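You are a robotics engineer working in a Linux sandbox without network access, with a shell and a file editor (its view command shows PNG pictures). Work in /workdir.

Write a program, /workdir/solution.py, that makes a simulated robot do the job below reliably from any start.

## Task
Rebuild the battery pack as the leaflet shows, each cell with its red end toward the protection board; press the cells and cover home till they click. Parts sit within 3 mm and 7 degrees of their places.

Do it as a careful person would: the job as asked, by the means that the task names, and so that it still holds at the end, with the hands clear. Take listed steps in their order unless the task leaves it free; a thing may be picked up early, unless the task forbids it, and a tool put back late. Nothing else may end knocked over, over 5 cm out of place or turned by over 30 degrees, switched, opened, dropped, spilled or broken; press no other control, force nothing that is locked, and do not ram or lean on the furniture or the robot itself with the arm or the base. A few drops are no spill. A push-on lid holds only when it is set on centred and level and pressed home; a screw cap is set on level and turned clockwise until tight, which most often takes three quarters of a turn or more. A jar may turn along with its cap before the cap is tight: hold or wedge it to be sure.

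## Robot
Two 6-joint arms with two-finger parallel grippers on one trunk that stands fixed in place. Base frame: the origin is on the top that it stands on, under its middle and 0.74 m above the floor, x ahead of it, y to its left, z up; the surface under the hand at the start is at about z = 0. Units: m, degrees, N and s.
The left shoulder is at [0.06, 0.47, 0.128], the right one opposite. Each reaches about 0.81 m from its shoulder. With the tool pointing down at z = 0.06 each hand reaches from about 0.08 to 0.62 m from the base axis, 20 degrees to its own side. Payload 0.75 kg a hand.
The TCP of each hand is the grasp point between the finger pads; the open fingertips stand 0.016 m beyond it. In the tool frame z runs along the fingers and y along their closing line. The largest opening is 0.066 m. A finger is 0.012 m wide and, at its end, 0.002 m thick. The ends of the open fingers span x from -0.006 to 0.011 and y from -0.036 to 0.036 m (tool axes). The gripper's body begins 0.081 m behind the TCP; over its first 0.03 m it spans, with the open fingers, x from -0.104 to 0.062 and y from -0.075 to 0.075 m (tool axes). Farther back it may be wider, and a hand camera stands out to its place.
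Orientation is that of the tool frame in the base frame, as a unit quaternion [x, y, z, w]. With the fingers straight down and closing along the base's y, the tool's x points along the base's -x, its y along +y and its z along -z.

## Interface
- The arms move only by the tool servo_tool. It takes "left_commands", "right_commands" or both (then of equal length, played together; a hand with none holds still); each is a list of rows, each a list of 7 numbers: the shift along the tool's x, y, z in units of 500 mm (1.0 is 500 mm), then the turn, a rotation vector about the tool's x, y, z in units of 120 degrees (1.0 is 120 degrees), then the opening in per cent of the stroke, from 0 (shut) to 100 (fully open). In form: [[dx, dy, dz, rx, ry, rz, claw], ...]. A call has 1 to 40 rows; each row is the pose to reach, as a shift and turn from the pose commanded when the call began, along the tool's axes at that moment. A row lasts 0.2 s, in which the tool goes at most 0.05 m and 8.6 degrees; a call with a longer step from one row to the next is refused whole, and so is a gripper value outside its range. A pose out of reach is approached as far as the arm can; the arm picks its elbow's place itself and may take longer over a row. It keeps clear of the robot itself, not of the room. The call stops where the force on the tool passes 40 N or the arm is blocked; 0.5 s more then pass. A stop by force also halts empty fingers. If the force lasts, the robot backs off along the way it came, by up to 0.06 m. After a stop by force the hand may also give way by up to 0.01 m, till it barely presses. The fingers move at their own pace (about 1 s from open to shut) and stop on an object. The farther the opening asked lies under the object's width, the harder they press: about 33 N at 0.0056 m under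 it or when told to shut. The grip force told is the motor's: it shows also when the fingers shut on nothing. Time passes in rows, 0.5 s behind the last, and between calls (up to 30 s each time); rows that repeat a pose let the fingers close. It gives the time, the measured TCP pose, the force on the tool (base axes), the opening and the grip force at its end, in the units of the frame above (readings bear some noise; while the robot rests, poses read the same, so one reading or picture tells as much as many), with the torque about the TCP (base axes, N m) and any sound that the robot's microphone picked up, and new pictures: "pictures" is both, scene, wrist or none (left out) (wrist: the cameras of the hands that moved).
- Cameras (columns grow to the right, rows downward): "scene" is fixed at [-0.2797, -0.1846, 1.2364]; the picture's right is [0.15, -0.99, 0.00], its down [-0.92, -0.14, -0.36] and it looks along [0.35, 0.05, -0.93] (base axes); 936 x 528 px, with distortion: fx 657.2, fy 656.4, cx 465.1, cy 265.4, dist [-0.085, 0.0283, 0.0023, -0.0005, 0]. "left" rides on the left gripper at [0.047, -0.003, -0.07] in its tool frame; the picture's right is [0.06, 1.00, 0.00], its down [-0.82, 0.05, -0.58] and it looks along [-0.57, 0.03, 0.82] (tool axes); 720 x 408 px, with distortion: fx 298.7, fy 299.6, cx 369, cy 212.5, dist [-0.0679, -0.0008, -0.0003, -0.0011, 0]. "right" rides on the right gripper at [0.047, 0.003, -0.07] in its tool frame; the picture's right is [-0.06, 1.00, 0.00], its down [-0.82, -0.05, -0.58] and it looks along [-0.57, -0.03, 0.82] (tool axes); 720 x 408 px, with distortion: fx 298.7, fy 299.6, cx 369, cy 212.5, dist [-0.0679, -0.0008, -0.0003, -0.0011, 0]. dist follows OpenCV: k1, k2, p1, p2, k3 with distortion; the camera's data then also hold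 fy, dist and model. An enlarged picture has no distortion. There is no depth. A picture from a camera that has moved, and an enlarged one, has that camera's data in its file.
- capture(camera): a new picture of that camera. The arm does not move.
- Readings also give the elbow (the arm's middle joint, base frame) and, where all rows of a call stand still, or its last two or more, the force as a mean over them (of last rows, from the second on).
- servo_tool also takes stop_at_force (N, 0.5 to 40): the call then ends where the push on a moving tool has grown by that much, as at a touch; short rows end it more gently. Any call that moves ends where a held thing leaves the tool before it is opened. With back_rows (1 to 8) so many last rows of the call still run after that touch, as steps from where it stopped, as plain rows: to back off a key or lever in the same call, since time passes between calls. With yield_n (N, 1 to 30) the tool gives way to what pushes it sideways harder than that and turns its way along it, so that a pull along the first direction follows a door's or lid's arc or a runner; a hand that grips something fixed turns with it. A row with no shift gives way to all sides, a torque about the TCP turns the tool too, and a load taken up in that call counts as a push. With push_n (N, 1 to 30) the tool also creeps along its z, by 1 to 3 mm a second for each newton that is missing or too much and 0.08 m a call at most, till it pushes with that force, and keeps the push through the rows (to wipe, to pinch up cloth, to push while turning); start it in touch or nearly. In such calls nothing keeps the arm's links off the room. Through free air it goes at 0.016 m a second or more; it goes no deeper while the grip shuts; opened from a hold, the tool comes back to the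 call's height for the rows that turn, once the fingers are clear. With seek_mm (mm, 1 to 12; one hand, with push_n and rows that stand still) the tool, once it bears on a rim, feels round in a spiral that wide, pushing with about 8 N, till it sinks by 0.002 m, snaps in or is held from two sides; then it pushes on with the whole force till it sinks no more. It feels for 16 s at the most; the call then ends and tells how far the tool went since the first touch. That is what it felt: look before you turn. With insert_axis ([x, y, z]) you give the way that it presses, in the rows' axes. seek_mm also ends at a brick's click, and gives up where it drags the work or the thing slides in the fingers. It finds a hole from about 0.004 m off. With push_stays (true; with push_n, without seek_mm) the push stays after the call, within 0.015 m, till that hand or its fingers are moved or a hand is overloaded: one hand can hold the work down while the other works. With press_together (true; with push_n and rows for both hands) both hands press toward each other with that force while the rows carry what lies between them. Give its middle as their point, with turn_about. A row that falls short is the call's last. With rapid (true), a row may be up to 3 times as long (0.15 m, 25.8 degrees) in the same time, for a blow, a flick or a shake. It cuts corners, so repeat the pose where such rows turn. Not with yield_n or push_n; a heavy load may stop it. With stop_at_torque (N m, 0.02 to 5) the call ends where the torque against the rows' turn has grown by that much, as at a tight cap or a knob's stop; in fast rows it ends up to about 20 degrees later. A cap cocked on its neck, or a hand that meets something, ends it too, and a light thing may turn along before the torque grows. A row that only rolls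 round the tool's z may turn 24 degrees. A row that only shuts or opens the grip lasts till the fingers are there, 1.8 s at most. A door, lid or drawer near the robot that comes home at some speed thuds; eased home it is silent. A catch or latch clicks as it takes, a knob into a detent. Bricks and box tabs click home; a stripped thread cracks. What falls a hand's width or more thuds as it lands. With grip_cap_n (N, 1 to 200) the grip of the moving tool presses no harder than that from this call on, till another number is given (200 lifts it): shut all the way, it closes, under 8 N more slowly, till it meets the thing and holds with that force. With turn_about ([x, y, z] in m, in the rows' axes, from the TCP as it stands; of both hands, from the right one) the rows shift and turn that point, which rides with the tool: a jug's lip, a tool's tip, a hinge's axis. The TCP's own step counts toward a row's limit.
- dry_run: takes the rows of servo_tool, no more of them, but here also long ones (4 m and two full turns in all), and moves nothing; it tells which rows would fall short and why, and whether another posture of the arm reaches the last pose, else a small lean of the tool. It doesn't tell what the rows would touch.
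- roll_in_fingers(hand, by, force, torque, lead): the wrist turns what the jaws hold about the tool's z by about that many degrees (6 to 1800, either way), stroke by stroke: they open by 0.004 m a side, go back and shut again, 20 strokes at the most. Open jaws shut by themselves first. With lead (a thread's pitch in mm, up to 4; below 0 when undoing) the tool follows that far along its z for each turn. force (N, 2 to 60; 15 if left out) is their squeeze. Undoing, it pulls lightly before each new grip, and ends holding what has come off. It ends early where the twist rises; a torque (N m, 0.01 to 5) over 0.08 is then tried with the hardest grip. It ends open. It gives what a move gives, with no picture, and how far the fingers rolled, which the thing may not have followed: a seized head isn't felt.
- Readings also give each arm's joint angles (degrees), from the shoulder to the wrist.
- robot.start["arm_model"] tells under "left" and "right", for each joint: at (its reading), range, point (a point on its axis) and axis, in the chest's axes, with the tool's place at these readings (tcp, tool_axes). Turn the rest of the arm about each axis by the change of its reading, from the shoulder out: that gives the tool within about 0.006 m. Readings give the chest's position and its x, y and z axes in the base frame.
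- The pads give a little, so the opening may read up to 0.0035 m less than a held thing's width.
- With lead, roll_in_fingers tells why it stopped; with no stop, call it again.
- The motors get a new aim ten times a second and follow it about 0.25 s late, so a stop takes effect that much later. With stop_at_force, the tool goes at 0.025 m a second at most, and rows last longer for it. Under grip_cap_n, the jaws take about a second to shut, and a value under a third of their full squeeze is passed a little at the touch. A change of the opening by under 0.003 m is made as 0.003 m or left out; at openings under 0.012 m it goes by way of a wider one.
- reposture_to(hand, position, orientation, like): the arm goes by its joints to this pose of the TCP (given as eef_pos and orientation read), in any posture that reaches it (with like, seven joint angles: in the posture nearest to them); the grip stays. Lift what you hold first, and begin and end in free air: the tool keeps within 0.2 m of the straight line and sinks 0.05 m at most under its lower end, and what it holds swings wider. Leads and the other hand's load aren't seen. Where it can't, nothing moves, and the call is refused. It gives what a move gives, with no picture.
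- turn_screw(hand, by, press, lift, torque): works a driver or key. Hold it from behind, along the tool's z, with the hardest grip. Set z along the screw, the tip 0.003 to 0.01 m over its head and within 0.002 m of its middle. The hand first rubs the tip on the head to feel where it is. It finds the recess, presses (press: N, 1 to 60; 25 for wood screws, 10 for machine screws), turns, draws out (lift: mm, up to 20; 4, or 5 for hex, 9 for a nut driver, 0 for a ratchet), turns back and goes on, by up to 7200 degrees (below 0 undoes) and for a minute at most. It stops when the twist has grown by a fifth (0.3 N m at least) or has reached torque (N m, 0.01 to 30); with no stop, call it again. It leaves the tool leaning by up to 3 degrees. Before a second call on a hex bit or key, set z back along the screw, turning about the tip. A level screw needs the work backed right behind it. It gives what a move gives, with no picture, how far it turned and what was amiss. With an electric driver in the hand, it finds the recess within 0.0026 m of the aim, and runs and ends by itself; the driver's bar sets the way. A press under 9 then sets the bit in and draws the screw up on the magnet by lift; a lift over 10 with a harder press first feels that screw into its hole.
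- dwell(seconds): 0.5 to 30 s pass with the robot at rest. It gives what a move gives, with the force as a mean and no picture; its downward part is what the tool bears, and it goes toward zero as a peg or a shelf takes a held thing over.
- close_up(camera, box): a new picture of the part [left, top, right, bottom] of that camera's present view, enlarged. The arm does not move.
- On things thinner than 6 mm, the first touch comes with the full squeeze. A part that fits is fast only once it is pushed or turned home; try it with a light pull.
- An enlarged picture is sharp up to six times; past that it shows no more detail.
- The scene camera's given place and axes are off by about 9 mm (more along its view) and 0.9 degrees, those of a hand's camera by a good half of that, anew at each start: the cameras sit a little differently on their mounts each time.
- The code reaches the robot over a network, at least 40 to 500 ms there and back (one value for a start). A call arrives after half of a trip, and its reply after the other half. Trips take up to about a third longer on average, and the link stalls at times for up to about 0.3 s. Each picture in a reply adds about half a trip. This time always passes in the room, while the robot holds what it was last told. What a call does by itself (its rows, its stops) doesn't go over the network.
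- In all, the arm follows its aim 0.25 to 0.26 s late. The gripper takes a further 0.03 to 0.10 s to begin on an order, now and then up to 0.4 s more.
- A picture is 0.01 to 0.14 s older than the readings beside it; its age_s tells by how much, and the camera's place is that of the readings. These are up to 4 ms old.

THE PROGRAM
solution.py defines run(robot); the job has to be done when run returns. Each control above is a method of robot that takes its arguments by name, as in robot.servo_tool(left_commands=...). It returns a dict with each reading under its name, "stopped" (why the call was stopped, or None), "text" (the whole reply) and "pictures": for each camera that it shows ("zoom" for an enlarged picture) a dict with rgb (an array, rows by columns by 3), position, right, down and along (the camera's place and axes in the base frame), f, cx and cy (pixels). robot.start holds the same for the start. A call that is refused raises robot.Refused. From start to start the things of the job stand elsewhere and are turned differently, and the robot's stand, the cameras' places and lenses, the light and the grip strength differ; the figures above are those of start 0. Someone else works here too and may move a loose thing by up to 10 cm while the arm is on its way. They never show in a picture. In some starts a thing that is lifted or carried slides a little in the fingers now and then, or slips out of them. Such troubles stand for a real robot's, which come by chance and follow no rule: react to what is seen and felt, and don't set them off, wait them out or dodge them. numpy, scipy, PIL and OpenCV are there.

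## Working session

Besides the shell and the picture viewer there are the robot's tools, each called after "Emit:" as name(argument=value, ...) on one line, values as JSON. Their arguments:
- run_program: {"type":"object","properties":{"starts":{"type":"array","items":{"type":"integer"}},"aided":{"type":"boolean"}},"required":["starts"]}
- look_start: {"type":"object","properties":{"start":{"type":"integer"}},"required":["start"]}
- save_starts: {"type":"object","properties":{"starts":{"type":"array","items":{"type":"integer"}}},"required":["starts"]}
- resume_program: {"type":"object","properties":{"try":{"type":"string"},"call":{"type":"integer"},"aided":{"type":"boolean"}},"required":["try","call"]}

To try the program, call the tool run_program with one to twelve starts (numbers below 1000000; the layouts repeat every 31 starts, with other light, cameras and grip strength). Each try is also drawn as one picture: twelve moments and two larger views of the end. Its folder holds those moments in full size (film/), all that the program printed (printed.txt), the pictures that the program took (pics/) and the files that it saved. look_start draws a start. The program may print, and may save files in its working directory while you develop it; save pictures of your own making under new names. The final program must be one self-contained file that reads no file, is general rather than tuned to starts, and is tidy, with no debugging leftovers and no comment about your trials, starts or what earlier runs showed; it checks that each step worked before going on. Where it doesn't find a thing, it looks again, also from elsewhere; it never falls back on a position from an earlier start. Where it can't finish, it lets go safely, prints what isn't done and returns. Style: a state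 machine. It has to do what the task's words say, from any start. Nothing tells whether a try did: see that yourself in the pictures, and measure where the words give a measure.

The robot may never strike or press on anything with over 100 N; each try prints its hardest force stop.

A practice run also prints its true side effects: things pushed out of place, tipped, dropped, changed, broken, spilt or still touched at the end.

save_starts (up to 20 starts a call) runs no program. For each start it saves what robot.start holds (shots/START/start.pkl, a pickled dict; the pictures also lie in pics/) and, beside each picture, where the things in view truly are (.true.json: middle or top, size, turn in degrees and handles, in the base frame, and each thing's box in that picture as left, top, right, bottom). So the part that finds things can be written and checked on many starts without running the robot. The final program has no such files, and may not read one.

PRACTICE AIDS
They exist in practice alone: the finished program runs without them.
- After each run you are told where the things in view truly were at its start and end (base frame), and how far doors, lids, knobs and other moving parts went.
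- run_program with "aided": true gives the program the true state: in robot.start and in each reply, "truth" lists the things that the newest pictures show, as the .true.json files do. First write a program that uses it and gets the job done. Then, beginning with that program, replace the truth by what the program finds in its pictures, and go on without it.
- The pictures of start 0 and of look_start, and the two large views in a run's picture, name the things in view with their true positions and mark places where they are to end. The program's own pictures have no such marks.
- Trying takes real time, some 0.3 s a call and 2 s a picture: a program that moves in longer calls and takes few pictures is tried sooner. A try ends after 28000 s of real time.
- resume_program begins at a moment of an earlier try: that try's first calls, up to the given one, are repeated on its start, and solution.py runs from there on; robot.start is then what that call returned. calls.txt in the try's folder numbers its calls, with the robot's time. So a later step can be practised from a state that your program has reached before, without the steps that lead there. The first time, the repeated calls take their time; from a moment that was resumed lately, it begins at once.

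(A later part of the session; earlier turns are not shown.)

```bash
cd /workdir; cat src/70_job*
```

```text
# ---------------------------------------------------------------- the job, as a state machine

SHELL_AREA = ((100, 450), (-220, 220))  # in the base frame
# What else stands on the table: the shape that is looked for, the shape that is kept clear of, and where to look.
FIXTURES = {"leaflet": (LEAFLET_FACE, LEAFLET, ((-120, 150), (110, 230))), "tray": (TRAY[:1], TRAY, ((-470, -340), (10, 200)))}
# Views of the shell for calibrating: fingertips' x and height, yaw, pitch and lean, mirrored for the left arm.
CALIBRATION_VIEWS = ((70, 95, 0, 0, 0), (70, 60, 0, 0, -15), (20, 55, 0, -18, 0), (95, 60, 0, 12, 8),
                     (30, 60, 180, 0, 0), (60, 80, 180, 10, 12), (50, 70, 45, 0, 0))
PUSHES = (9, 15, 21, 28, 35, 42)  # newtons, asked one after the other till the click
MOST_TRIES, MOST_MISSES, MOST_SEARCHES, MOST_REFUSALS = 12, 3, 3, 4


class Job:
    """Each state is a method that returns the next state, or None at the end."""

    def __init__(self, robot):
        self.robot = robot
        self.arms = [Arm(robot, side) for side in ("right", "left")]
        self.bench = Bench(self.arms)
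        self.told_scene = View.of(robot.start["pictures"]["scene"]).told
        self.calibration = None
        self.scene = None  # the scene camera's pose, if that camera shows the shell
        self.uncalibrated = list(self.arms)
        self.ghosts = []  # parts that the scene camera showed, but that a hand's camera didn't find
        self.plan = self.way = None
        self.inspected = False
        self.hold = None  # the tool's pose in the frame of the part that it holds
        self.shell = np.eye(4)  # the shell's pose as the working hand last saw it
        self.searches = self.refusals = 0
        self.trouble = None

    def run(self):
        state = self.begin
        while state is not None:
            try:
                state = state()
            except self.robot.Refused:
                self.refusals += 1
                if self.refusals > 2 * MOST_REFUSALS:
                    state = self.report
                elif self.refusals > MOST_REFUSALS or self.calibration is None:
                    state = self.give_up("the robot refused its orders")
                else:
                    state = self.recover

    # ------------------------------------------------------------ moving about

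    def parking(self, arm):
        """Where a hand waits: to its own side, and farther ahead where the scene camera has to look past its elbow."""
        ahead = 410 if -arm.sign * self.told_scene[1, 3] > 450 else 270
        return arm.base @ pose((ahead, -arm.sign * 480, 250), DOWN)

    def route(self, arm, T):
        load = np.zeros((0, 3))
        if self.hold is not None and arm is self.plan.arm:
            load = move(inv(self.hold), self.plan.part.kind.points)
        return self.bench.route(arm, arm.solve(T), load)

    def park(self, *arms):
        for arm in arms:
            if not arm.parked:
                arm.opening = STROKE if arm.width > STROKE - 2 else arm.opening
                path = self.route(arm, self.parking(arm))
                arm.parked = path is not None and arm.sweep(path)
        return all(arm.parked for arm in arms)

    def travel(self, arm, T, then=()):
        """Takes a hand to a pose, if the robot will let it go there and on through further poses."""
        if not self.park(*[other for other in self.arms if other is not arm]):
            return False
        path = self.route(arm, T)
        if path is None or not arm.reaches(np.vstack([path, *[arm.solve(further) for further in then]])):
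            self.bench.barred.append((arm, T))
            return False
        arm.parked = False
        return arm.sweep(path)

    def holding(self):
        return self.hold is not None and -4.5 < self.plan.arm.width - self.plan.width < 1.5

    def let_go(self):
        """Opens the fingers a little and takes them up and away."""
        arm, self.hold = self.plan.arm, None
        arm.grip(min(self.plan.width + SLACK, STROKE))
        arm.glide(raised(arm.tool(), 30))

    def look_at(self, point, distance, frame=None):
        """Brings a hand's camera over a point; gives the arm and its picture."""
        arm, T = self.bench.vantage(np.array(point, float), distance)
        if arm is not None:
            arm.opening = STROKE
        return (arm, arm.look(frame)) if arm is not None and self.travel(arm, T) else (None, None)

    # ------------------------------------------------------------ finding out where things are

    def begin(self):
        """Takes both hands out of the view and finds the shell, which all other places are measured from."""
        for arm in self.arms:
            arm.parked = arm.glide(self.parking(arm), pace=25)
        for margin in (150, 400):
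            frame = move(inv(self.told_scene), area_corners(np.add(SHELL_AREA, (-margin, margin))))
            shell = find_shell(close_up(self.robot, "scene", frame), self.told_scene, SHELL, SHELL_AREA, -90)
            if shell is not None:
                self.scene = inv(shell) @ self.told_scene
                self.calibration = Calibration(self.arms, inv(flattened(shell)))
                return self.survey
        return self.scout

    def scout(self):
        """The scene camera doesn't show the shell: the hands look for it, and will do all the looking from then on."""
        for y, arm in product((200, 80), self.arms):
            arm.glide(pose((200, -arm.sign * y, 250), DOWN), pace=25)
            view = arm.look()
            arm.parked = arm.glide(self.parking(arm), pace=25)
            shell = find_shell(view, view.told, SHELL, SHELL_AREA, -90)
            if shell is not None:
                self.calibration = Calibration(self.arms, inv(flattened(shell)))
                return self.calibrate
        return self.give_up("the shell was not found")

    def note(self, view, camera, area, blinds=(), depth=1.0, ghosts=()):
        """Adds the missing parts that a picture shows to those known."""
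        for kind in SEARCH:
            for part in find_parts(view, camera, kind, area, 12, blinds, depth) if self.missing(kind) else ():
                taken = [solid for other in self.bench.loose + self.bench.placed()
                         if other.kind is kind or kind is PCBS for solid in other.bulk()]
                taken += [solid for solids in self.bench.fixtures.values() for solid in solids]
                column = part.T[:3, 3] + np.outer(np.arange(-10, 11, 5), EZ)
                known = any(solid.depth(column).min() < 0 for solid in taken)
                false = any(ghost.kind is kind and gap(ghost.T, part.T)[0] < 5 for ghost in ghosts)
                if self.missing(kind) and not known and not false:
                    self.bench.loose.append(part)

    def note_fixtures(self, view, camera, blinds=()):
        for name, (face, solids, area) in FIXTURES.items():
            T = None if name in self.bench.fixtures else find_fixture(view, camera, face, area, blinds)
            if T is not None:
                self.bench.fixtures[name] = [solid.at(T) for solid in solids]

    def keep_centred(self, shell, tolerance):
        """If the shell has been shifted, measures all places from it anew. Gives its pose after that."""
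        if shell is None or np.abs(move(shell, JIG[0].corners) - JIG[0].corners)[:, :2].max() < tolerance:
            return shell
        back = inv(flattened(shell))
        self.scene = None if self.scene is None else back @ self.scene
        self.calibration.rebase(back)
        self.bench.fixtures = {name: [solid.at(back) for solid in solids] for name, solids in self.bench.fixtures.items()}
        return back @ shell

    def missing(self, kind):
        return self.bench.wanted(kind) - sum(part.kind is kind for part in self.bench.loose)

    def survey(self):
        """Finds the leaflet, the tray and the loose parts with the scene camera."""
        self.bench.loose = []
        if self.scene is None:
            return self.calibrate if self.uncalibrated else self.search
        self.park(*self.arms)
        if len(self.bench.fixtures) < len(FIXTURES):
            frame = np.vstack([move(pose((*np.mean(area, 1), 0)), surround(np.eye(4), solids, 60))
                               for _, solids, area in FIXTURES.values()])
            self.note_fixtures(close_up(self.robot, "scene", move(inv(self.scene), frame)), self.scene)
        view = close_up(self.robot, "scene", move(inv(self.scene), area_corners(TABLE)))
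        self.keep_centred(find_shell(view, self.scene, self.bench.pack(), ((-130, 130), (-130, 130)), 0), 8)
        self.note(view, self.scene, TABLE, ghosts=self.ghosts)
        return self.calibrate if self.uncalibrated else self.search

    def calibrate(self):
        """Lets one hand look at the shell from several sides, to learn where its fingers and camera truly are."""
        arm, views, sights = self.uncalibrated[0], [], 0
        arm.opening = STROKE
        for x, z, yaw, pitch, lean in CALIBRATION_VIEWS:
            shifts = np.arange(-30, 121, 15)
            poses = np.array([hand((arm.sign * (x + shift), 0, z), yaw + 90 - 90 * arm.sign, pitch, arm.sign * lean + more)
                              for more in (0, -10 * arm.sign, 10 * arm.sign) for shift in shifts])
            costs = np.concatenate([(shifts / 30) ** 2 + extra for extra in (0, 3, 3)])
            _, T = self.bench.cheapest(poses, costs, STROKE, [arm])
            if sights == 5 or T is None or not self.travel(arm, T):
                continue
            views.append(arm.look())
            self.calibration.add_tip(arm, fit_fingertips(views, arm))
            fit = fit_shell(views[-1], arm, SHELL, 12 if sights else 54)
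            if fit.good(0.6, 150):
                self.calibration.add(arm, fit)
                sights += 1
        if sights < 3 or arm not in self.calibration.tips:
            return self.give_up(f"the {arm.side} hand could not make out the shell")
        self.uncalibrated.pop(0)
        return self.calibrate if self.uncalibrated else self.search

    def search(self):
        """Looks with the hands' cameras for things that the scene camera didn't show; for parts first round the mast."""
        for name, (_, _, area) in FIXTURES.items():
            arm, view = (None, None) if name in self.bench.fixtures else self.look_at((*np.mean(area, 1), 0), 350)
            if view is not None:
                self.note_fixtures(view, arm.camera(), arm.blinds())
        mast = self.arms[0].base[:2, 3]
        stations = product(*[np.arange(low + 70, high, 140) for low, high in TABLE])
        for x, y in sorted(stations, key=lambda station: np.linalg.norm(station - mast - (0, 100))):
            if not any(self.missing(kind) for kind in SEARCH):
                return self.choose
            arm, view = self.look_at((x, y, 10), 260)
            if view is not None:
                self.note(view, arm.camera(), ((x - 180, x + 180), (y - 180, y + 180)), arm.blinds(), 4.0)
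        self.ghosts, self.searches = [], self.searches + 1
        return self.choose

    # ------------------------------------------------------------ bringing one part to its seat

    def choose(self):
        """Picks the next part, its seat, the arm and the grip."""
        if all(seat.filled for seat in self.bench.seats):
            return self.finish
        plans = self.bench.plans()
        if not plans:
            return self.survey if self.searches < MOST_SEARCHES else self.give_up("a part was not found")
        self.plan = plans[0]
        if not np.isfinite(self.plan.cost):
            return self.retry(self.plan.seat, self.reconsider)
        if self.plan.part.kind is COVERS and not self.plan.part.astray():
            return self.retry(self.plan.seat, self.take_aim if self.inspected else self.inspect)
        return self.retry(self.plan.seat, self.approach)

    def retry(self, seat, state):
        seat.tries += 1
        return state if seat.tries <= MOST_TRIES else self.give_up(f"the {seat.name} took too many tries")

    def reconsider(self):
        """No grip seems to work: measures the part closely, and gives the grips that failed another chance."""
        part, self.bench.barred = self.plan.part, []
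        arm, view = self.look_at(part.T[:3, 3], 150, surround(part.T, part.kind.solids, 25))
        if view is not None and not self.measure(view, arm, part):
            self.ghosts.append(part)
            return self.survey
        return self.choose

    def measure(self, view, arm, part):
        """Corrects a loose part's pose from a hand's picture; tells whether the picture shows it."""
        others = [solid.at(inv(arm.camera())) for solid in self.bench.obstacles(part)]
        T = refine_part(view, arm.camera(), part, arm.blinds() + others)
        if T is not None:
            part.T = Part(part.kind, T).T
        return T is not None

    def inspect(self):
        """Makes sure that all sits right before the cover goes on."""
        inside, arm, view = self.bench.seats[:-1], None, None
        for seat in inside:
            if view is None or not seat.holds(self.seated(view, arm, seat)):
                arm, view = self.look_at(seat.poses[0][:3, 3], 150)
                if view is not None and not (self.sight_shell(view, arm) and seat.holds(self.seated(view, arm, seat))):
                    seat.filled, view = seat.holds(self.examine(seat), 3, 3, 7), None
        self.inspected = all(seat.filled for seat in inside)
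        return self.take_aim if self.inspected else self.survey

    def take_aim(self):
        """Sights the shell with the empty hand, from where the cover will hide it."""
        plan, arm = self.plan, self.plan.arm
        arm.opening = STROKE
        there = self.travel(arm, plan.seat.ways[0, 0] @ inv(plan.part.T) @ plan.grasp)
        return self.approach if there and self.sight_shell(arm.look(), arm) else self.survey

    def examine(self, seat):
        """Looks closely at a seat; gives the pose of a part that lies in it or nearly so, or None."""
        part = Part(seat.kind, raised(seat.poses[0], 4))
        self.bench.loose.append(part)
        arm, view = self.look_at(part.T[:3, 3], 150, surround(part.T, seat.kind.solids, 25))
        self.bench.loose.remove(part)
        if view is None:
            return None
        self.sight_shell(view, arm, [solid.at(inv(arm.camera()) @ part.T) for solid in seat.kind.solids])
        T = self.seated(view, arm, seat)
        return T if seat.holds(T) else refine_part(view, inv(self.shell) @ arm.camera(), part, arm.blinds())

    def sight_shell(self, view, arm, load=()):
        """Notes where a hand's picture shows the shell; tells whether it does."""
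        T = best_fit(fit_shell(view, arm, self.bench.pack(), search, load) for search in (0, 9, 30))
        self.shell = np.eye(4) if T is None else self.keep_centred(arm.camera() @ T, 4)
        return T is not None

    def seated(self, view, arm, seat):
        """The pose of a part that a hand's picture shows in a seat, or None."""
        return find_seated(view, inv(self.shell) @ arm.camera(), seat, arm.blinds())

    def approach(self):
        """Hovers over the part and measures it with the hand's camera."""
        arm, part = self.plan.arm, self.plan.part
        for _ in range(3):
            plan, hover = self.plan, self.plan.grasp @ pose((0, 0, -HOVER))
            arm.opening = min(plan.opening + 21, STROKE)
            if not self.travel(arm, hover, (plan.grasp, raised(plan.grasp, LIFT))):
                self.bench.barred.append((arm, plan.grasp))
                return self.choose
            if not self.measure(arm.look(surround(part.T, part.kind.solids, 14)), arm, part):
                self.bench.barred.append((arm, plan.grasp))
                return self.look_around
            self.plan = self.bench.replan(plan)
            distance, angle = gap(self.plan.grasp, plan.grasp)
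            if not np.isfinite(self.plan.cost) or self.plan.arm is not arm:
                break
            if distance < 18 and angle < 20:
                return self.grasp
        return self.choose

    def look_around(self):
        """The part isn't where it was: looks for it nearby, else over the whole table."""
        arm, lost = self.plan.arm, self.plan.part
        self.bench.loose.remove(lost)
        arm.opening = STROKE
        arm.glide(raised(arm.tool(), 40))
        area = lost.T[:2, 3:] + (-150, 150)
        self.note(arm.look(), arm.camera(), area, arm.blinds(), 6.0)
        if not self.missing(lost.kind):
            return self.choose
        self.ghosts.append(lost)
        return self.survey

    def grasp(self):
        """Closes the fingers on the part and lifts it."""
        plan, arm = self.plan, self.plan.arm
        near = plan.grasp @ pose((0, 0, -20))
        arm.opening = plan.opening
        arm.glide(near)
        arm.settle(near, 1.0, 1.5)
        arm.glide(plan.grasp, pace=5)
        if gap(arm.tool(), plan.grasp)[0] < 7:
            arm.settle(plan.grasp, 1.5, 1.0, 2, 2)
            if arm.bearing:
                arm.glide(raised(arm.tool(), arm.above(plan.grasp)))
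            arm.grip(0)
            tip = move(arm.tool(), TIP)
            held = inv(arm.tool()) @ pose(tip, turn(EZ, plan.twist)) @ pose(-tip) @ plan.part.T
            held[1, 3] = 0
            self.take(held)
        if not self.holding():
            self.bench.barred.append((arm, plan.grasp))
            self.let_go()
            return self.choose
        self.bench.loose.remove(plan.part)
        arm.glide(raised(arm.tool(), LIFT))
        return self.carry

    def take(self, held):
        self.hold = inv(unrolled(held, -EZ) if self.plan.part.kind.round else held)

    def best_way(self):
        plan = self.plan
        costs = self.bench.layings(plan.seat, self.hold[None], np.array([plan.width]))[plan.arm][:, 0]
        costs += [gap(plan.arm.tool(), way[0] @ self.hold)[1] / 90 for way in plan.seat.ways]
        return plan.seat.ways[costs.argmin()] if np.isfinite(costs.min()) and self.bench.ready(plan.seat) else None

    def carry(self):
        """Brings the part over its seat, and measures both the part in the fingers and the shell."""
        plan, arm, kind = self.plan, self.plan.arm, self.plan.part.kind
        for _ in range(3):
            self.way = self.best_way()
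            if not self.holding() or self.way is None or not self.travel(arm, self.way[0] @ self.hold):
                break
            view = arm.look(surround(arm.tool() @ inv(self.hold), kind.solids, 22))
            held = refine_held(view, arm, kind, inv(self.hold))
            if held is None:
                break
            self.take(held)
            load = [solid.at(inv(arm.mount) @ held) for solid in kind.solids]
            if kind is not COVERS and not self.sight_shell(view, arm, load):
                break
            self.way = self.best_way()
            if self.way is not None and gap(arm.tool(), self.way[0] @ self.hold)[1] < 20:
                return self.lay
        return self.recover

    def lay(self):
        """Lowers the part into its seat and lets go."""
        seat, arm = self.plan.seat, self.plan.arm
        goals = self.shell @ self.way @ self.hold
        arm.clicked = False
        for goal in goals[1:seat.free]:
            arm.glide(goal, pace=4)
            arm.settle(goal, 0.7, 1.3, 0.6 if seat.kind is COVERS else 1.2, 4)
            if arm.bearing:
                return self.back_off
        arm.glide(*goals[seat.free:], pace=3)
        if not self.holding():
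            return self.recover
        if (inv(self.shell) @ arm.tool() @ inv(self.hold) - seat.poses[0])[2, 3] > seat.proud:
            return self.back_off
        self.let_go()
        seat.clicked, seat.presses = arm.clicked, 0
        return self.check if seat.top is None else self.press

    def press(self):
        """Pushes on the part with the fingertips, harder and harder till it clicks: on its middle, then toward its ends."""
        seat, worker = self.plan.seat, self.plan.arm
        opening, reach = (9, 15) if seat.kind.round else (20, 70)
        spot = seat.poses[0][:2, 3] + ((0, -reach, reach)[seat.presses], 0)
        seat.presses += 1
        angles = np.array(list(product((0, 180), (0, -8, 8, -16, 16), (0, -4, 4, -8, 8, -12, 12))))
        poses = np.array([hand((*spot, seat.top + 14), *each) for each in angles])
        costs = (angles[:, 1] / 8) ** 2 + (angles[:, 2] / 4) ** 2 + (poses[:, :3, 0] @ worker.tool()[:3, 0] < 0)
        arm, T = self.bench.cheapest(poses, costs, opening, self.arms)
        if arm is None:
            return self.check
        arm.opening, arm.clicked = opening, seat.clicked
        T = self.shell @ T if arm is worker else T
        if not self.travel(arm, T):
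            return self.check
        arm.settle(T, 1.0, 2.0)
        arm.glide(raised(T, -9.5), pace=3)
        sunk = arm.push(PUSHES, move(T, TIP)[2] - 7) < move(T, TIP)[2] - 12
        arm.glide(raised(arm.tool(), 20))
        seat.clicked = arm.clicked
        seat.filled = seat.clicked and sunk
        return self.choose if seat.filled else self.check

    def check(self):
        """Looks whether the part sits in its seat. If it nearly does it is pressed again, else it counts as loose."""
        seat = self.plan.seat
        T = self.examine(seat)
        seat.filled = seat.holds(T) and (seat.top is None or seat.clicked)
        if seat.filled:
            return self.choose
        if seat.top is not None and seat.presses < 3 and seat.holds(T, 4, 9, 9):
            return self.press
        if T is None:
            return self.survey
        self.bench.loose.append(Part(seat.kind, T))
        return self.choose

    # ------------------------------------------------------------ when something has gone amiss

    def back_off(self):
        """The part has met something on its way in: lifts it for another try or, after some, starts afresh."""
        plan = self.plan
        plan.arm.glide(raised(plan.arm.tool(), 25))
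        plan.misses += 1
        return self.retry(plan.seat, self.carry if plan.misses < MOST_MISSES else self.recover)

    def put_down(self):
        """Sets a part that is still in the fingers down on a free spot."""
        arm = self.plan.arm
        for _ in range(3):
            spot = self.bench.resting_place(self.plan, self.hold) if self.holding() else None
            if spot is not None and self.travel(arm, raised(spot, 30) @ self.hold):
                arm.glide(raised(spot, 5) @ self.hold)
                break
        if self.holding():
            T = arm.tool() @ inv(self.hold)
            arm.glide(raised(arm.tool(), floor(T[:3, 3]) + self.plan.part.kind.rest - T[2, 3]), pace=4)
        self.let_go()

    def recover(self):
        if self.hold is not None:
            self.put_down()
        return self.survey

    def give_up(self, trouble):
        self.trouble = trouble
        return self.finish

    def finish(self):
        """Lets go of everything and takes the hands away."""
        if self.hold is not None:
            self.put_down()
        if self.calibration is not None:
            self.park(*self.arms)
        return self.report

    def report(self):
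        left = [seat.name for seat in self.bench.seats if not seat.filled]
        print(f"Stopped because {self.trouble}. Not done: {', '.join(left)}." if left else "The pack is assembled.")


def run(robot):
    Job(robot).run()
```

```bash
cd /workdir; cat src/50_plan* src/60_sight*
```

```text
# ---------------------------------------------------------------- choosing grips, ways into seats, and routes

HOVER = 42.0  # the hand looks at a part from this far before it takes hold
LIFT = 45.0
SLACK = 7.0  # by how much the fingers open wider than a part
SHALLOWEST = 9  # by how much a grip may stay short of its full depth
FAR = 15.0  # clearances count up to here
RELAY = 40.0  # the cost of putting a part down on its way, to take a better hold


def grips(width, height, depth, offsets, pitches, yaws=(0, 180), twists=(0,), cost=0.0):
    """Ways to take hold of a part. Fingers that come with a twist turn it on the table as they shut."""
    return [(hand((offset, 0, height), yaw + twist, pitch) @ pose((0, 0, depth)),
             hand((offset, 0, height), yaw, pitch) @ pose((0, 0, depth)), width, twist, cost + (offset / 10) ** 2 + abs(twist))
            for yaw, twist, pitch, offset in product(yaws, twists, pitches, offsets)]


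class Kind:
    """A sort of part: its looks, its bulk, the height of its origin as it lies, and the ways to take hold of it.
    For each there is the tool's pose in the part's frame before the fingers shut ('grips') and after ('holds')."""

    def __init__(self, name, solids, bulk, rest, options, leans=(0,)):
        self.name, self.solids, self.bulk, self.rest = name, solids, bulk, rest
        self.grips, self.holds, self.widths, self.twists, self.costs = map(np.array, zip(*options))
        self.openings = np.minimum(self.widths + SLACK + 0.6 * np.abs(self.twists), STROKE)
        self.leans = np.array([pose(axes=turn(EX, lean)) for lean in leans])
        self.round = len(leans) > 1
        self.points = np.vstack([np.linspace(a, b, int(np.linalg.norm(b - a) / 12) + 2)
                                 for solid in bulk for a, b in solid.corners[solid.all_edges()]])


GENTLE, ANY = range(-40, 41, 8), range(-56, 57, 4)
STEEP = [pitch for pitch in ANY if abs(pitch) >= 32]
CELLS = Kind("cell", CELL, [rod([(-32.5, 9.4), (32.5, 9.4)], sides=8)], 9.1,
             grips(18, 0, 7, (0, -8, 8, -16, 16, -24, 24), GENTLE)
             + grips(18, 0, 7, (0, -20, 20), STEEP, twists=(0, -20, 20, -40, 40), cost=6), np.arange(-54, 55, 6))
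PCBS = Kind("protection board", PCB, PCB[:2], 0.0,
            grips(9, 9, 0, (0,), ANY) + grips(22, 9, 0, (0,), ANY, (-90, 90), cost=2)
            + grips(9, 11, 0, (0,), ANY, twists=(-15, 15, -30, 30, -45, 45)))
COVERS = Kind("cover", COVER, COVER[:1], 0.0, grips(58, 6, 0, (0, -12, 12, -24, 24, -40, 40), GENTLE))


class Part:
    def __init__(self, kind, T):
        self.kind, self.T = kind, unrolled(T) if kind.round else T

    def bulk(self):
        return [solid.at(self.T) for solid in self.kind.bulk]

    def astray(self):
        """Whether the part lies on the shell."""
        return any(floor(point) > BOARD_TOP for point in move(self.T, self.kind.points))


def unrolled(T, up=EZ):
    """A round part's pose, turned about its x so that its z points up as far as it can."""
    across = unit(np.cross(up, T[:3, 0]))
    return pose(T[:3, 3], np.c_[T[:3, 0], across, np.cross(T[:3, 0], across)])


class Seat:
    """A place for a part. Each of its ways is a row of the part's poses: it hovers at the first, and is in free air
    for the first 'free' of them. Laid in, it stands no more than 'proud' above its pose; pressed, it has a 'top'."""

    def __init__(self, name, kind, stage, poses, ways, free, proud, top=None):
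        self.name, self.kind, self.stage, self.poses, self.ways = name, kind, stage, poses, np.array(ways)
        self.free, self.proud, self.top = free, proud, top
        self.filled, self.clicked, self.tries, self.presses = False, False, 0, 0

    def holds(self, T, across=2.5, height=2.5, angle=4.5):
        """Whether a part at a pose, if any, lies in the seat."""
        if T is None:
            return False
        T = Part(self.kind, T).T
        shift = T[:3, 3] - self.poses[0][:3, 3]
        return np.hypot(*shift[:2]) < across and shift[2] < height and min(gap(T, home)[1] for home in self.poses) < angle


def straight_ways(poses, heights):
    return [[raised(T, height) for height in heights] for T in poses]


def cell_ways(x, y):
    """A cell goes in with one end low, is slid till that end meets its contact, and is then laid level."""
    steps = ((-2.5, 57, 10), (-2.5, 47, 10), (-2.5, 37.5, 10), (5.5, 37.5, 10), (5.5, 33.5, 3), (4, 30.5, 0), (1, 27, 0))
    return [[pose((x + end * shift, y, z), turn(EY, end * slope) @ turn(EX, lean)) for shift, z, slope in steps]
            for end in SIDES for lean in range(-24, 25, 6)]


def leaflet_seats():
    """The seats in the leaflet's order: the board, the far row of cells, the near row, the cover."""
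    pegs, lid = [pose((104.1, 0, 18), turn(EZ, side * 90)) for side in SIDES], [pose((0, 0, 19))]
    cells = [Seat(f"cell {k + 1} of the {row} row", CELLS, stage, [pose((x, y, 26))], cell_ways(x, y), 3, 8.0, 33.0)
             for stage, row, y in ((1, "far", ROW_Y), (2, "near", -ROW_Y)) for k, x in enumerate(SLOT_X)]
    return [Seat("protection board", PCBS, 0, pegs, straight_ways(pegs, (26, 11, 8, -3)), 3, 3.5), *cells,
            Seat("cover", COVERS, 3, lid, straight_ways(lid, (36, 22, 14, 9, -3)), 4, 3.5, 37.5)]


def floor(place):
    """The height at which things lie at a place: in the shell, on the kit board or on the table."""
    x, y = np.abs(place[:2])
    return 21.0 if x < 121 and y < 29 else BOARD_TOP if x < 220 and y < 120 else 0.0


def clearance(solids, poses, points):
    """For each of an array of poses, how near the points that ride on it come to any of the solids."""
    flat = poses.reshape(-1, 4, 4).astype(np.float32)
    placed = points.astype(np.float32) @ flat[:, :3, :3].transpose(0, 2, 1) + flat[:, None, :3, 3]
    placed = np.ascontiguousarray(placed.reshape(-1, 3).T)
    least = np.full(placed.shape[1], FAR)
    low, high = placed.min(1, initial=1e9), placed.max(1, initial=-1e9)
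    for solid in solids:
        start, end = solid.corners.min(0) - FAR, solid.corners.max(0) + FAR
        if (start < high).all() and (end > low).all():
            near = np.flatnonzero(placed[2] < end[2])
            near = near[((placed[:, near].T > start) & (placed[:, near].T < end)).all(1)]
            least[near] = np.minimum(least[near], solid.depth(placed[:, near].T))
    return least.reshape(len(flat), len(points)).min(1).reshape(poses.shape[:-2])


def tilt(poses):
    return np.degrees(np.arccos(np.clip(-poses[..., 2, 2], -1, 1)))


def crowding(room, comfort, least):
    """The cost of a clearance."""
    return np.where(room > least, 6 * np.maximum(1 - room / comfort, 0) ** 2, np.inf)


class Bench:
    """What stands where, and what the hands can do about it."""

    def __init__(self, arms):
        self.arms, self.seats, self.loose, self.fixtures = arms, leaflet_seats(), [], {}
        self.barred = []

    def placed(self):
        return [Part(seat.kind, seat.poses[0]) for seat in self.seats if seat.filled]

    def pack(self):
        """The looks of the shell with all that it holds."""
        return SHELL + [solid.at(part.T) for part in self.placed() for solid in part.kind.solids]

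    def wanted(self, kind):
        return sum(seat.kind is kind and not seat.filled for seat in self.seats)

    def firm(self):
        """What a hand must never touch on its way."""
        parts = [solid for part in self.placed() for solid in part.bulk()]
        return parts + self.fixtures.get("leaflet", LEAFLET_ZONE) + UPRIGHTS + [solid.at(self.arms[0].base) for solid in ROBOT]

    def yielding(self, but=None):
        """What a finger may edge aside a little, where there is no other way to a part."""
        return [solid for part in self.loose if part is not but for solid in part.bulk()] + self.fixtures.get("tray", [])

    def obstacles(self, but=None):
        return self.firm() + self.yielding(but)

    def strain(self, arm, poses):
        """The cost of poses that stretch the arm, bring a joint near its end, or are like one that it would not reach."""
        q = arm.solve(poses)
        room = arm.chain.room(q)
        for owner, T in self.barred:
            if owner is arm:
                room[np.abs((poses - T)[..., :3, :] * (60, 60, 60, 1)).max((-1, -2)) < 10] = 0
        return np.where(room > 1, np.maximum(3 - room, 0) ** 2 + np.maximum(3 - q[..., 2] / 20, 0) ** 2, np.inf)

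    def grasps(self, part):
        """The tool's poses for each lean and grip of a part, and what they cost each arm."""
        kind = part.kind
        poses = part.T @ kind.leans[:, None] @ kind.grips
        course = np.array([poses, poses @ pose((0, 0, -HOVER)), raised(poses, LIFT)])
        reached = np.isfinite([self.strain(arm, course).max(0) for arm in self.arms]).any(0)
        cost = np.where(reached & (tilt(poses) < 58), (tilt(poses) / 15) ** 2 + kind.costs, np.inf)
        for width, opening in set(zip(kind.widths, kind.openings)):
            mine = np.isfinite(cost) & (kind.widths == width) & (kind.openings == opening)
            opened = hand_points(opening)
            inner, outer = fingertip_points(width, width + 3), fingertip_points(opening, opening + SLACK)
            chosen, back = poses[mine], np.zeros(mine.sum())
            for _ in range(SHALLOWEST + 1):
                blocked = (clearance(GROUND, chosen, inner) < 0.3) | (clearance(GROUND, raised(chosen, 3), outer) < 0)
                chosen[blocked] = chosen[blocked] @ pose((0, 0, -1))
                back += blocked
            extra = np.where(back > SHALLOWEST, np.inf, back ** 2 / 6 + 5 * np.maximum(back - 5, 0))
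            sound = np.isfinite(extra)
            for solids, points, comfort, least in ((self.firm(), opened, 6, -1), (self.yielding(part), opened, 6, -9),
                                                   (GROUND, opened[24:], 3, -1)):
                extra[sound] += crowding(clearance(solids, chosen[sound], points), comfort, least)
            poses[mine] = chosen
            cost[mine] += extra
        course = np.array([poses, poses @ pose((0, 0, -HOVER)), raised(poses, LIFT)])
        return poses, {arm: cost + self.strain(arm, course).max(0) for arm in self.arms}

    def layings(self, seat, holds, widths, but=None):
        """What each way into a seat costs each arm, for each of some poses of the tool in the part's frame."""
        course = seat.ways[:, None, [0, 2, -1]] @ holds[:, None]
        cost = (tilt(course).max(-1) / 12) ** 2
        for width in set(widths):
            mine = (widths == width) & (cost < 20)
            room = clearance(self.obstacles(but), raised(course[mine][:, -1], 2), hand_points(min(width + 5, STROKE)))
            cost[mine] += crowding(room, 2, -1)
        cost[cost >= 20] = np.inf
        return {arm: cost + self.strain(arm, course).max(-1) for arm in self.arms}

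    def best(self, part, grasps, seat, layings):
        """The cheapest plan for one part and one seat."""
        poses, costs = grasps
        plans = []
        for arm in self.arms:
            total = costs[arm] + np.minimum(layings[arm].min(0), RELAY)
            lean, grip = np.unravel_index(total.argmin(), total.shape)
            plans.append(Plan(total[lean, grip], arm, part, seat, poses[lean, grip], grip))
        return min(plans, key=lambda plan: plan.cost)

    def ready(self, seat):
        """Whether it is a seat's turn, and nothing lies in the way."""
        due = all(other.filled for other in self.seats if other.stage < seat.stage)
        return due and not any(part.astray() for part in self.loose)

    def plans(self):
        """Shares the loose parts out among the empty seats; gives the plans for the next stage, the best first.
        A part that lies astray on the shell goes before all others."""
        astray = [part for part in self.loose if part.astray()][:1]
        first = next(seat for seat in self.seats if not seat.filled and all(seat.kind is part.kind for part in astray))
        kind, last = first.kind, first.stage if astray else np.inf
        seats = [seat for seat in self.seats if seat.kind is kind and not seat.filled and seat.stage <= last]
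        grasps = {part: self.grasps(part) for part in astray or self.loose if part.kind is kind}
        layings = {seat: self.layings(seat, kind.holds, kind.widths, *astray) for seat in seats}
        table = [[self.best(part, grasps[part], seat, layings[seat]) for seat in seats] for part in grasps]
        costs = np.reshape([min(plan.cost, 100) * (1.05 if plan.seat.stage == first.stage else 1)
                            for row in table for plan in row], (-1, len(seats)))
        shared = [table[row][column] for row, column in zip(*linear_sum_assignment(costs))]
        return sorted((plan for plan in shared if plan.seat.stage == first.stage), key=lambda plan: plan.cost)

    def replan(self, plan):
        """The best plan for the same part and seat, now that the part is known better; a grip like the last is favoured."""
        poses, costs = self.grasps(plan.part)
        change = np.abs((poses - plan.grasp)[..., :3, :] * (60, 60, 60, 1)).max((-1, -2))
        costs = {arm: cost + np.minimum(change / 12, 2) + 2 * (arm is not plan.arm) for arm, cost in costs.items()}
        kind = plan.part.kind
        return self.best(plan.part, (poses, costs), plan.seat, self.layings(plan.seat, kind.holds, kind.widths, plan.part))

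    def cheapest(self, poses, costs, opening, arms):
        """Of some poses of an empty hand, the best one that is clear, and the arm for it."""
        room = clearance(self.obstacles() + GROUND, poses, hand_points(opening))
        totals = np.array([costs + crowding(room, FAR, 5) + self.strain(arm, poses) + 2 * arm.parked for arm in arms])
        number, index = np.unravel_index(totals.argmin(), totals.shape)
        return (arms[number], poses[index]) if np.isfinite(totals.min()) else (None, None)

    def vantage(self, point, distance):
        """An arm and a pose from which its camera sees a point from above, clear of the fingers."""
        poses = np.array([hand((0, 0, 0), *angles) for angles in product(range(0, 360, 45), *[range(-30, 31, 15)] * 2)])
        cameras = poses @ self.arms[0].mount
        rays = cameras[:, :3, :3] @ unit((0, -0.3, 1))
        poses[:, :3, 3] += point - distance * rays - cameras[:, :3, 3]
        return self.cheapest(poses, (tilt(poses) / 20) ** 2 + 12 * (1 + rays[:, 2]), STROKE, self.arms)

    def resting_place(self, plan, hold):
        """The held part's pose at a free, flat spot from which one of the hands can bring it to its seat."""
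        kind = plan.part.kind
        spots = np.array([pose((x, y, kind.rest + floor((x, y))), turn(EZ, yaw))
                          for x, y, yaw in product(range(-280, 301, 30), range(-200, 101, 30), range(0, 360, 45))])
        flat = np.array([len({floor(corner) for corner in move(T, kind.bulk[0].corners)}) == 1 for T in spots])
        spots = spots[flat & (clearance(GROUND, raised(spots, 2), kind.points) > 1)
                      & (clearance(self.obstacles(), spots, kind.points) > 12)]
        central = kind.costs == 0
        layings = self.layings(plan.seat, kind.grips[central], kind.widths[central])
        again = spots[:, None] @ kind.grips[central]
        onward = np.min([self.strain(arm, again) + (tilt(again) / 15) ** 2 + layings[arm].min(0) for arm in self.arms],
                        (0, 2))
        poses = spots[:, None] @ kind.leans
        cost = (np.minimum(onward, RELAY) + np.linalg.norm((spots - plan.arm.tool())[:, :3, 3], axis=1) / 100)[:, None]
        cost = cost + (tilt(poses @ hold) / 15) ** 2 + self.strain(plan.arm, poses @ hold)
        cost += self.strain(plan.arm, raised(poses @ hold, LIFT))
        sound, points = np.isfinite(cost), hand_points(min(plan.width + SLACK, STROKE))
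        cost[sound] += (crowding(clearance(self.obstacles(), poses[sound] @ hold, points), 10, 3)
                        + crowding(clearance(GROUND, poses[sound] @ hold, points), 1, -2.5))
        return poses.reshape(-1, 4, 4)[cost.argmin()] if np.isfinite(cost.min(initial=np.inf)) else None

    def route(self, arm, goal, load):
        """Joint angles on the way to a posture: even in the joints, bowed up or aside as far as it takes to be clear."""
        solids = self.obstacles() + GROUND
        points = np.vstack([hand_points(max(arm.width, arm.opening)), load])
        shares = np.linspace(0, 1, 49)
        even = arm.tool(arm.q + shares[:, None] * (goal - arm.q))
        need = min(10, *clearance(solids, even[[0, -1]], points)) - 1
        bow = np.sin(np.minimum(2 * np.minimum(shares, 1 - shares) / 0.6, 1) * np.pi / 2)
        best = (min(need, 0), None)
        for aside, up in sorted(product((0, -30, 30, -70, 70, -120), (0, 12, 25, 45, 80, 130)), key=np.linalg.norm):
            poses = even.copy()
            poses[:, 1:3, 3] += np.outer(bow, (aside, up))
            path = arm.solve(poses)
            reached = arm.chain.room(path).min() > min(0.3, *arm.chain.room(path[[0, -1]])) - 0.01
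            if reached and np.abs(np.diff(path, axis=0)).max() < 20:
                room = clearance(solids, poses, points).min()
                if room > need:
                    return path
                best = max(best, (room, path), key=lambda option: option[0])
        return best[1]


class Plan:
    """An arm takes a part at a pose of the tool, with one of its kind's grips, and brings it to a seat."""

    def __init__(self, cost, arm, part, seat, grasp, grip):
        self.cost, self.arm, self.part, self.seat, self.grasp = cost, arm, part, seat, grasp
        self.width, self.twist, self.opening = part.kind.widths[grip], part.kind.twists[grip], part.kind.openings[grip]
        self.misses = 0


# ---------------------------------------------------------------- recognising things

TABLE = ((-340, 400), (-330, 240))
# For each kind: the grain of the search in mm, its step in degrees, and how much of the outlines of its
# first two solids has to be found.
SEARCH = {CELLS: (2.0, 10, (0.5, 0.5)), COVERS: (4.0, 4, (0.65, 0.5)), PCBS: (1.5, 10, (0.65, 0.3))}


def surround(T, solids, margin):
    """The corners of a box round a shape at a pose."""
    corners = np.vstack([solid.corners for solid in solids])
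    return move(T, block(*np.c_[corners.min(0) - (margin, margin, 0), corners.max(0) + (margin, margin, 0)]).corners)


def area_corners(area):
    return block(*area, (0, 40)).corners


def toward(eye, T, height):
    """A pose, moved along the line of sight to another height."""
    return pose((eye - T[:3, 3]) * (height - T[2, 3]) / (eye[2] - T[2, 3])) @ T


def convincing(fit, kind):
    return fit.whole(0.5, 16) and all(fit.good(least, 8, fit.owner == k) for k, least in enumerate(SEARCH[kind][2]))


def find_shell(view, camera, pack, area, facing):
    """The shell's pose in an area of the frame in which the camera is given, or None."""
    fits = [fit_outline(view, pack + [KIT_BOARD], inv(camera) @ T, [10, 10, 8, 0.7, 0.7, 4], [6, 4, 3, 2], spacing=3)
            for _, T in hunt(view, camera, JIG, area, 0, 3.0, facing + np.arange(-15, 16, 3), 3)]
    fits = [fit for fit in fits if fit.good(0.6, 40, fit.owner < len(pack))]
    return camera @ max(fits, key=lambda fit: fit.support).T if fits else None


def find_fixture(view, camera, solids, area, blinds=()):
    """The pose of a large thing that stands in an area of the table, or None."""
    T = inv(camera) @ pose((*np.mean(area, 1), 0))
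    T = slide(view, solids, T, np.ptp(area, axis=1) / 2, np.arange(-9, 9.1, 1.5), pitch=3, blockers=blinds)
    fit = fit_outline(view, solids, T, [5, 5, 0.5, 0.1, 0.1, 2], [6, 4, 3], blinds, spacing=3)
    return camera @ fit.T if fit.good(0.38) else None


def find_parts(view, camera, kind, area, count, blinds=(), depth=1.0):
    """The parts of a kind that a picture shows in an area, the surest first; 'depth' is the doubt about their height."""
    grain, angle, _ = SEARCH[kind]
    height, eye, found = kind.rest + 3, camera[:3, 3], []
    for score, T in hunt(view, camera, kind.solids[:2], area, height, grain, np.arange(0, 360, angle), count):
        T = inv(camera) @ toward(eye, T, kind.rest + floor(T[:3, 3]))
        fit = fit_outline(view, kind.solids, T, [6, 6, depth, 0.5, depth, 6], [6, 4, 3, 2, 1.5], blinds, spacing=2)
        if convincing(fit, kind):
            found.append((score * fit.support, Part(kind, camera @ fit.T)))
    return [part for _, part in sorted(found, key=lambda pair: -pair[0])]


def best_fit(fits):
    """The pose that the best of some fits gives, if it is good enough; no more are made after a very good one."""
    best = None
    for fit in fits:
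        if fit.whole(best.support if best else 0.6):
            best = fit
        if fit.whole(0.75):
            break
    return best and best.T


def refine_part(view, camera, part, blinds):
    """A part's pose from a close picture, or None if it isn't near where it was thought to be."""
    solids, doubt = part.kind.solids, [6, 6, 6, 0.5 if part.kind.round else 6, 6, 6]
    guesses = [(0, (-4, 0, 4)), (0, (8, 12, 16, 20)), (0, (-8, -12)), *[(side * 9, (-4, 0, 4, 8)) for side in SIDES]]
    starts = (slide(view, solids, inv(camera) @ part.T @ pose(axes=turn(EY, slope)), (12, 12), (-8, -4, 0, 4, 8), lifts, 2,
                    blinds) for slope, lifts in guesses)
    T = best_fit(fit_outline(view, solids, T, doubt, [4, 3, 2, 1, 1, 0.7], blinds, spacing=3) for T in starts)
    if T is None:
        return None
    T, eye = camera @ T, camera[:3, 3]
    return toward(eye, T, max(T[2, 3], part.kind.rest + min(floor(T[:3, 3]), BOARD_TOP)))


def refine_held(view, arm, kind, held):
    """A held part's pose in the tool's frame, where it may have slid or swung between the fingers; or None."""
    blinds, doubt = arm.blinds(), [4, 2, 4, 0.5 if kind.round else 4, 6, 3]
    swung = [inv(arm.mount) @ pose(TIP, turn(EY, swing)) @ pose(-TIP) @ held for swing in (0, -12, 12, -25, 25)]
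    starts = chain(swung[:1], (slide(view, kind.solids, T, (24, 2), (0,), (-8, -4, 0, 4), 2, blinds) for T in swung))
    T = best_fit(fit_outline(view, kind.solids, T, doubt, [3, 2, 1.5, 1, 0.7], blinds, spacing=3) for T in starts)
    return None if T is None else arm.mount @ T


def fit_shell(view, arm, solids, search, load=()):
    """The shell in a hand's picture, looked for up to 'search' mm from where the arm's readings put it."""
    camera, blinds = arm.camera(), arm.blinds() + list(load)
    ray = camera[:3, :3] @ (0, -0.4, 1)
    pivot = np.array([np.clip(camera[0, 3] + ray[0] * (15 - camera[2, 3]) / ray[2], -110, 110), 0, 15])
    if not search:
        return fit_outline(view, solids, inv(camera), [2] * 3 + [0.6] * 3, [3, 2, 1.5, 1, 1], blinds, pivot)
    T = slide(view, solids, inv(camera), (search, search), (-4, 0, 4), np.linspace(-1, 1, 5) * min(search / 2, 16), 3.0,
              blinds, pivot)
    return fit_outline(view, solids, T, [15] * 3 + [5] * 3, [8, 8, 6, 4, 2, 1, 1], blinds, pivot, 5)


def fit_fingertips(views, arm):
    """The fingers in the camera's frame. They are what stays dark in all of some pictures."""
    solids, first = fingers(arm.width), views[0]
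    view = View(np.max([view.rgb for view in views], 0), first.f, first.centre, first.told)
    T = slide(view, solids, inv(arm.mount), (13.5, 13.5), (0,), np.arange(-14, 14.1, 2), 1.5, pivot=TIP)
    return fit_outline(view, solids, T, [5, 5, 5, 0.3, 0.3, 0.5], [3, 2, 1, 0.7], pivot=TIP, spacing=2)


def find_seated(view, camera, seat, blinds):
    """The pose of a part that a picture shows in a seat, the right way round, or None."""
    fit = fit_outline(view, seat.kind.solids, inv(camera) @ seat.poses[0], [2] * 6, [2, 1.5, 1, 1], blinds, spacing=2)
    return camera @ fit.T if fit.whole(0.68) else None
```

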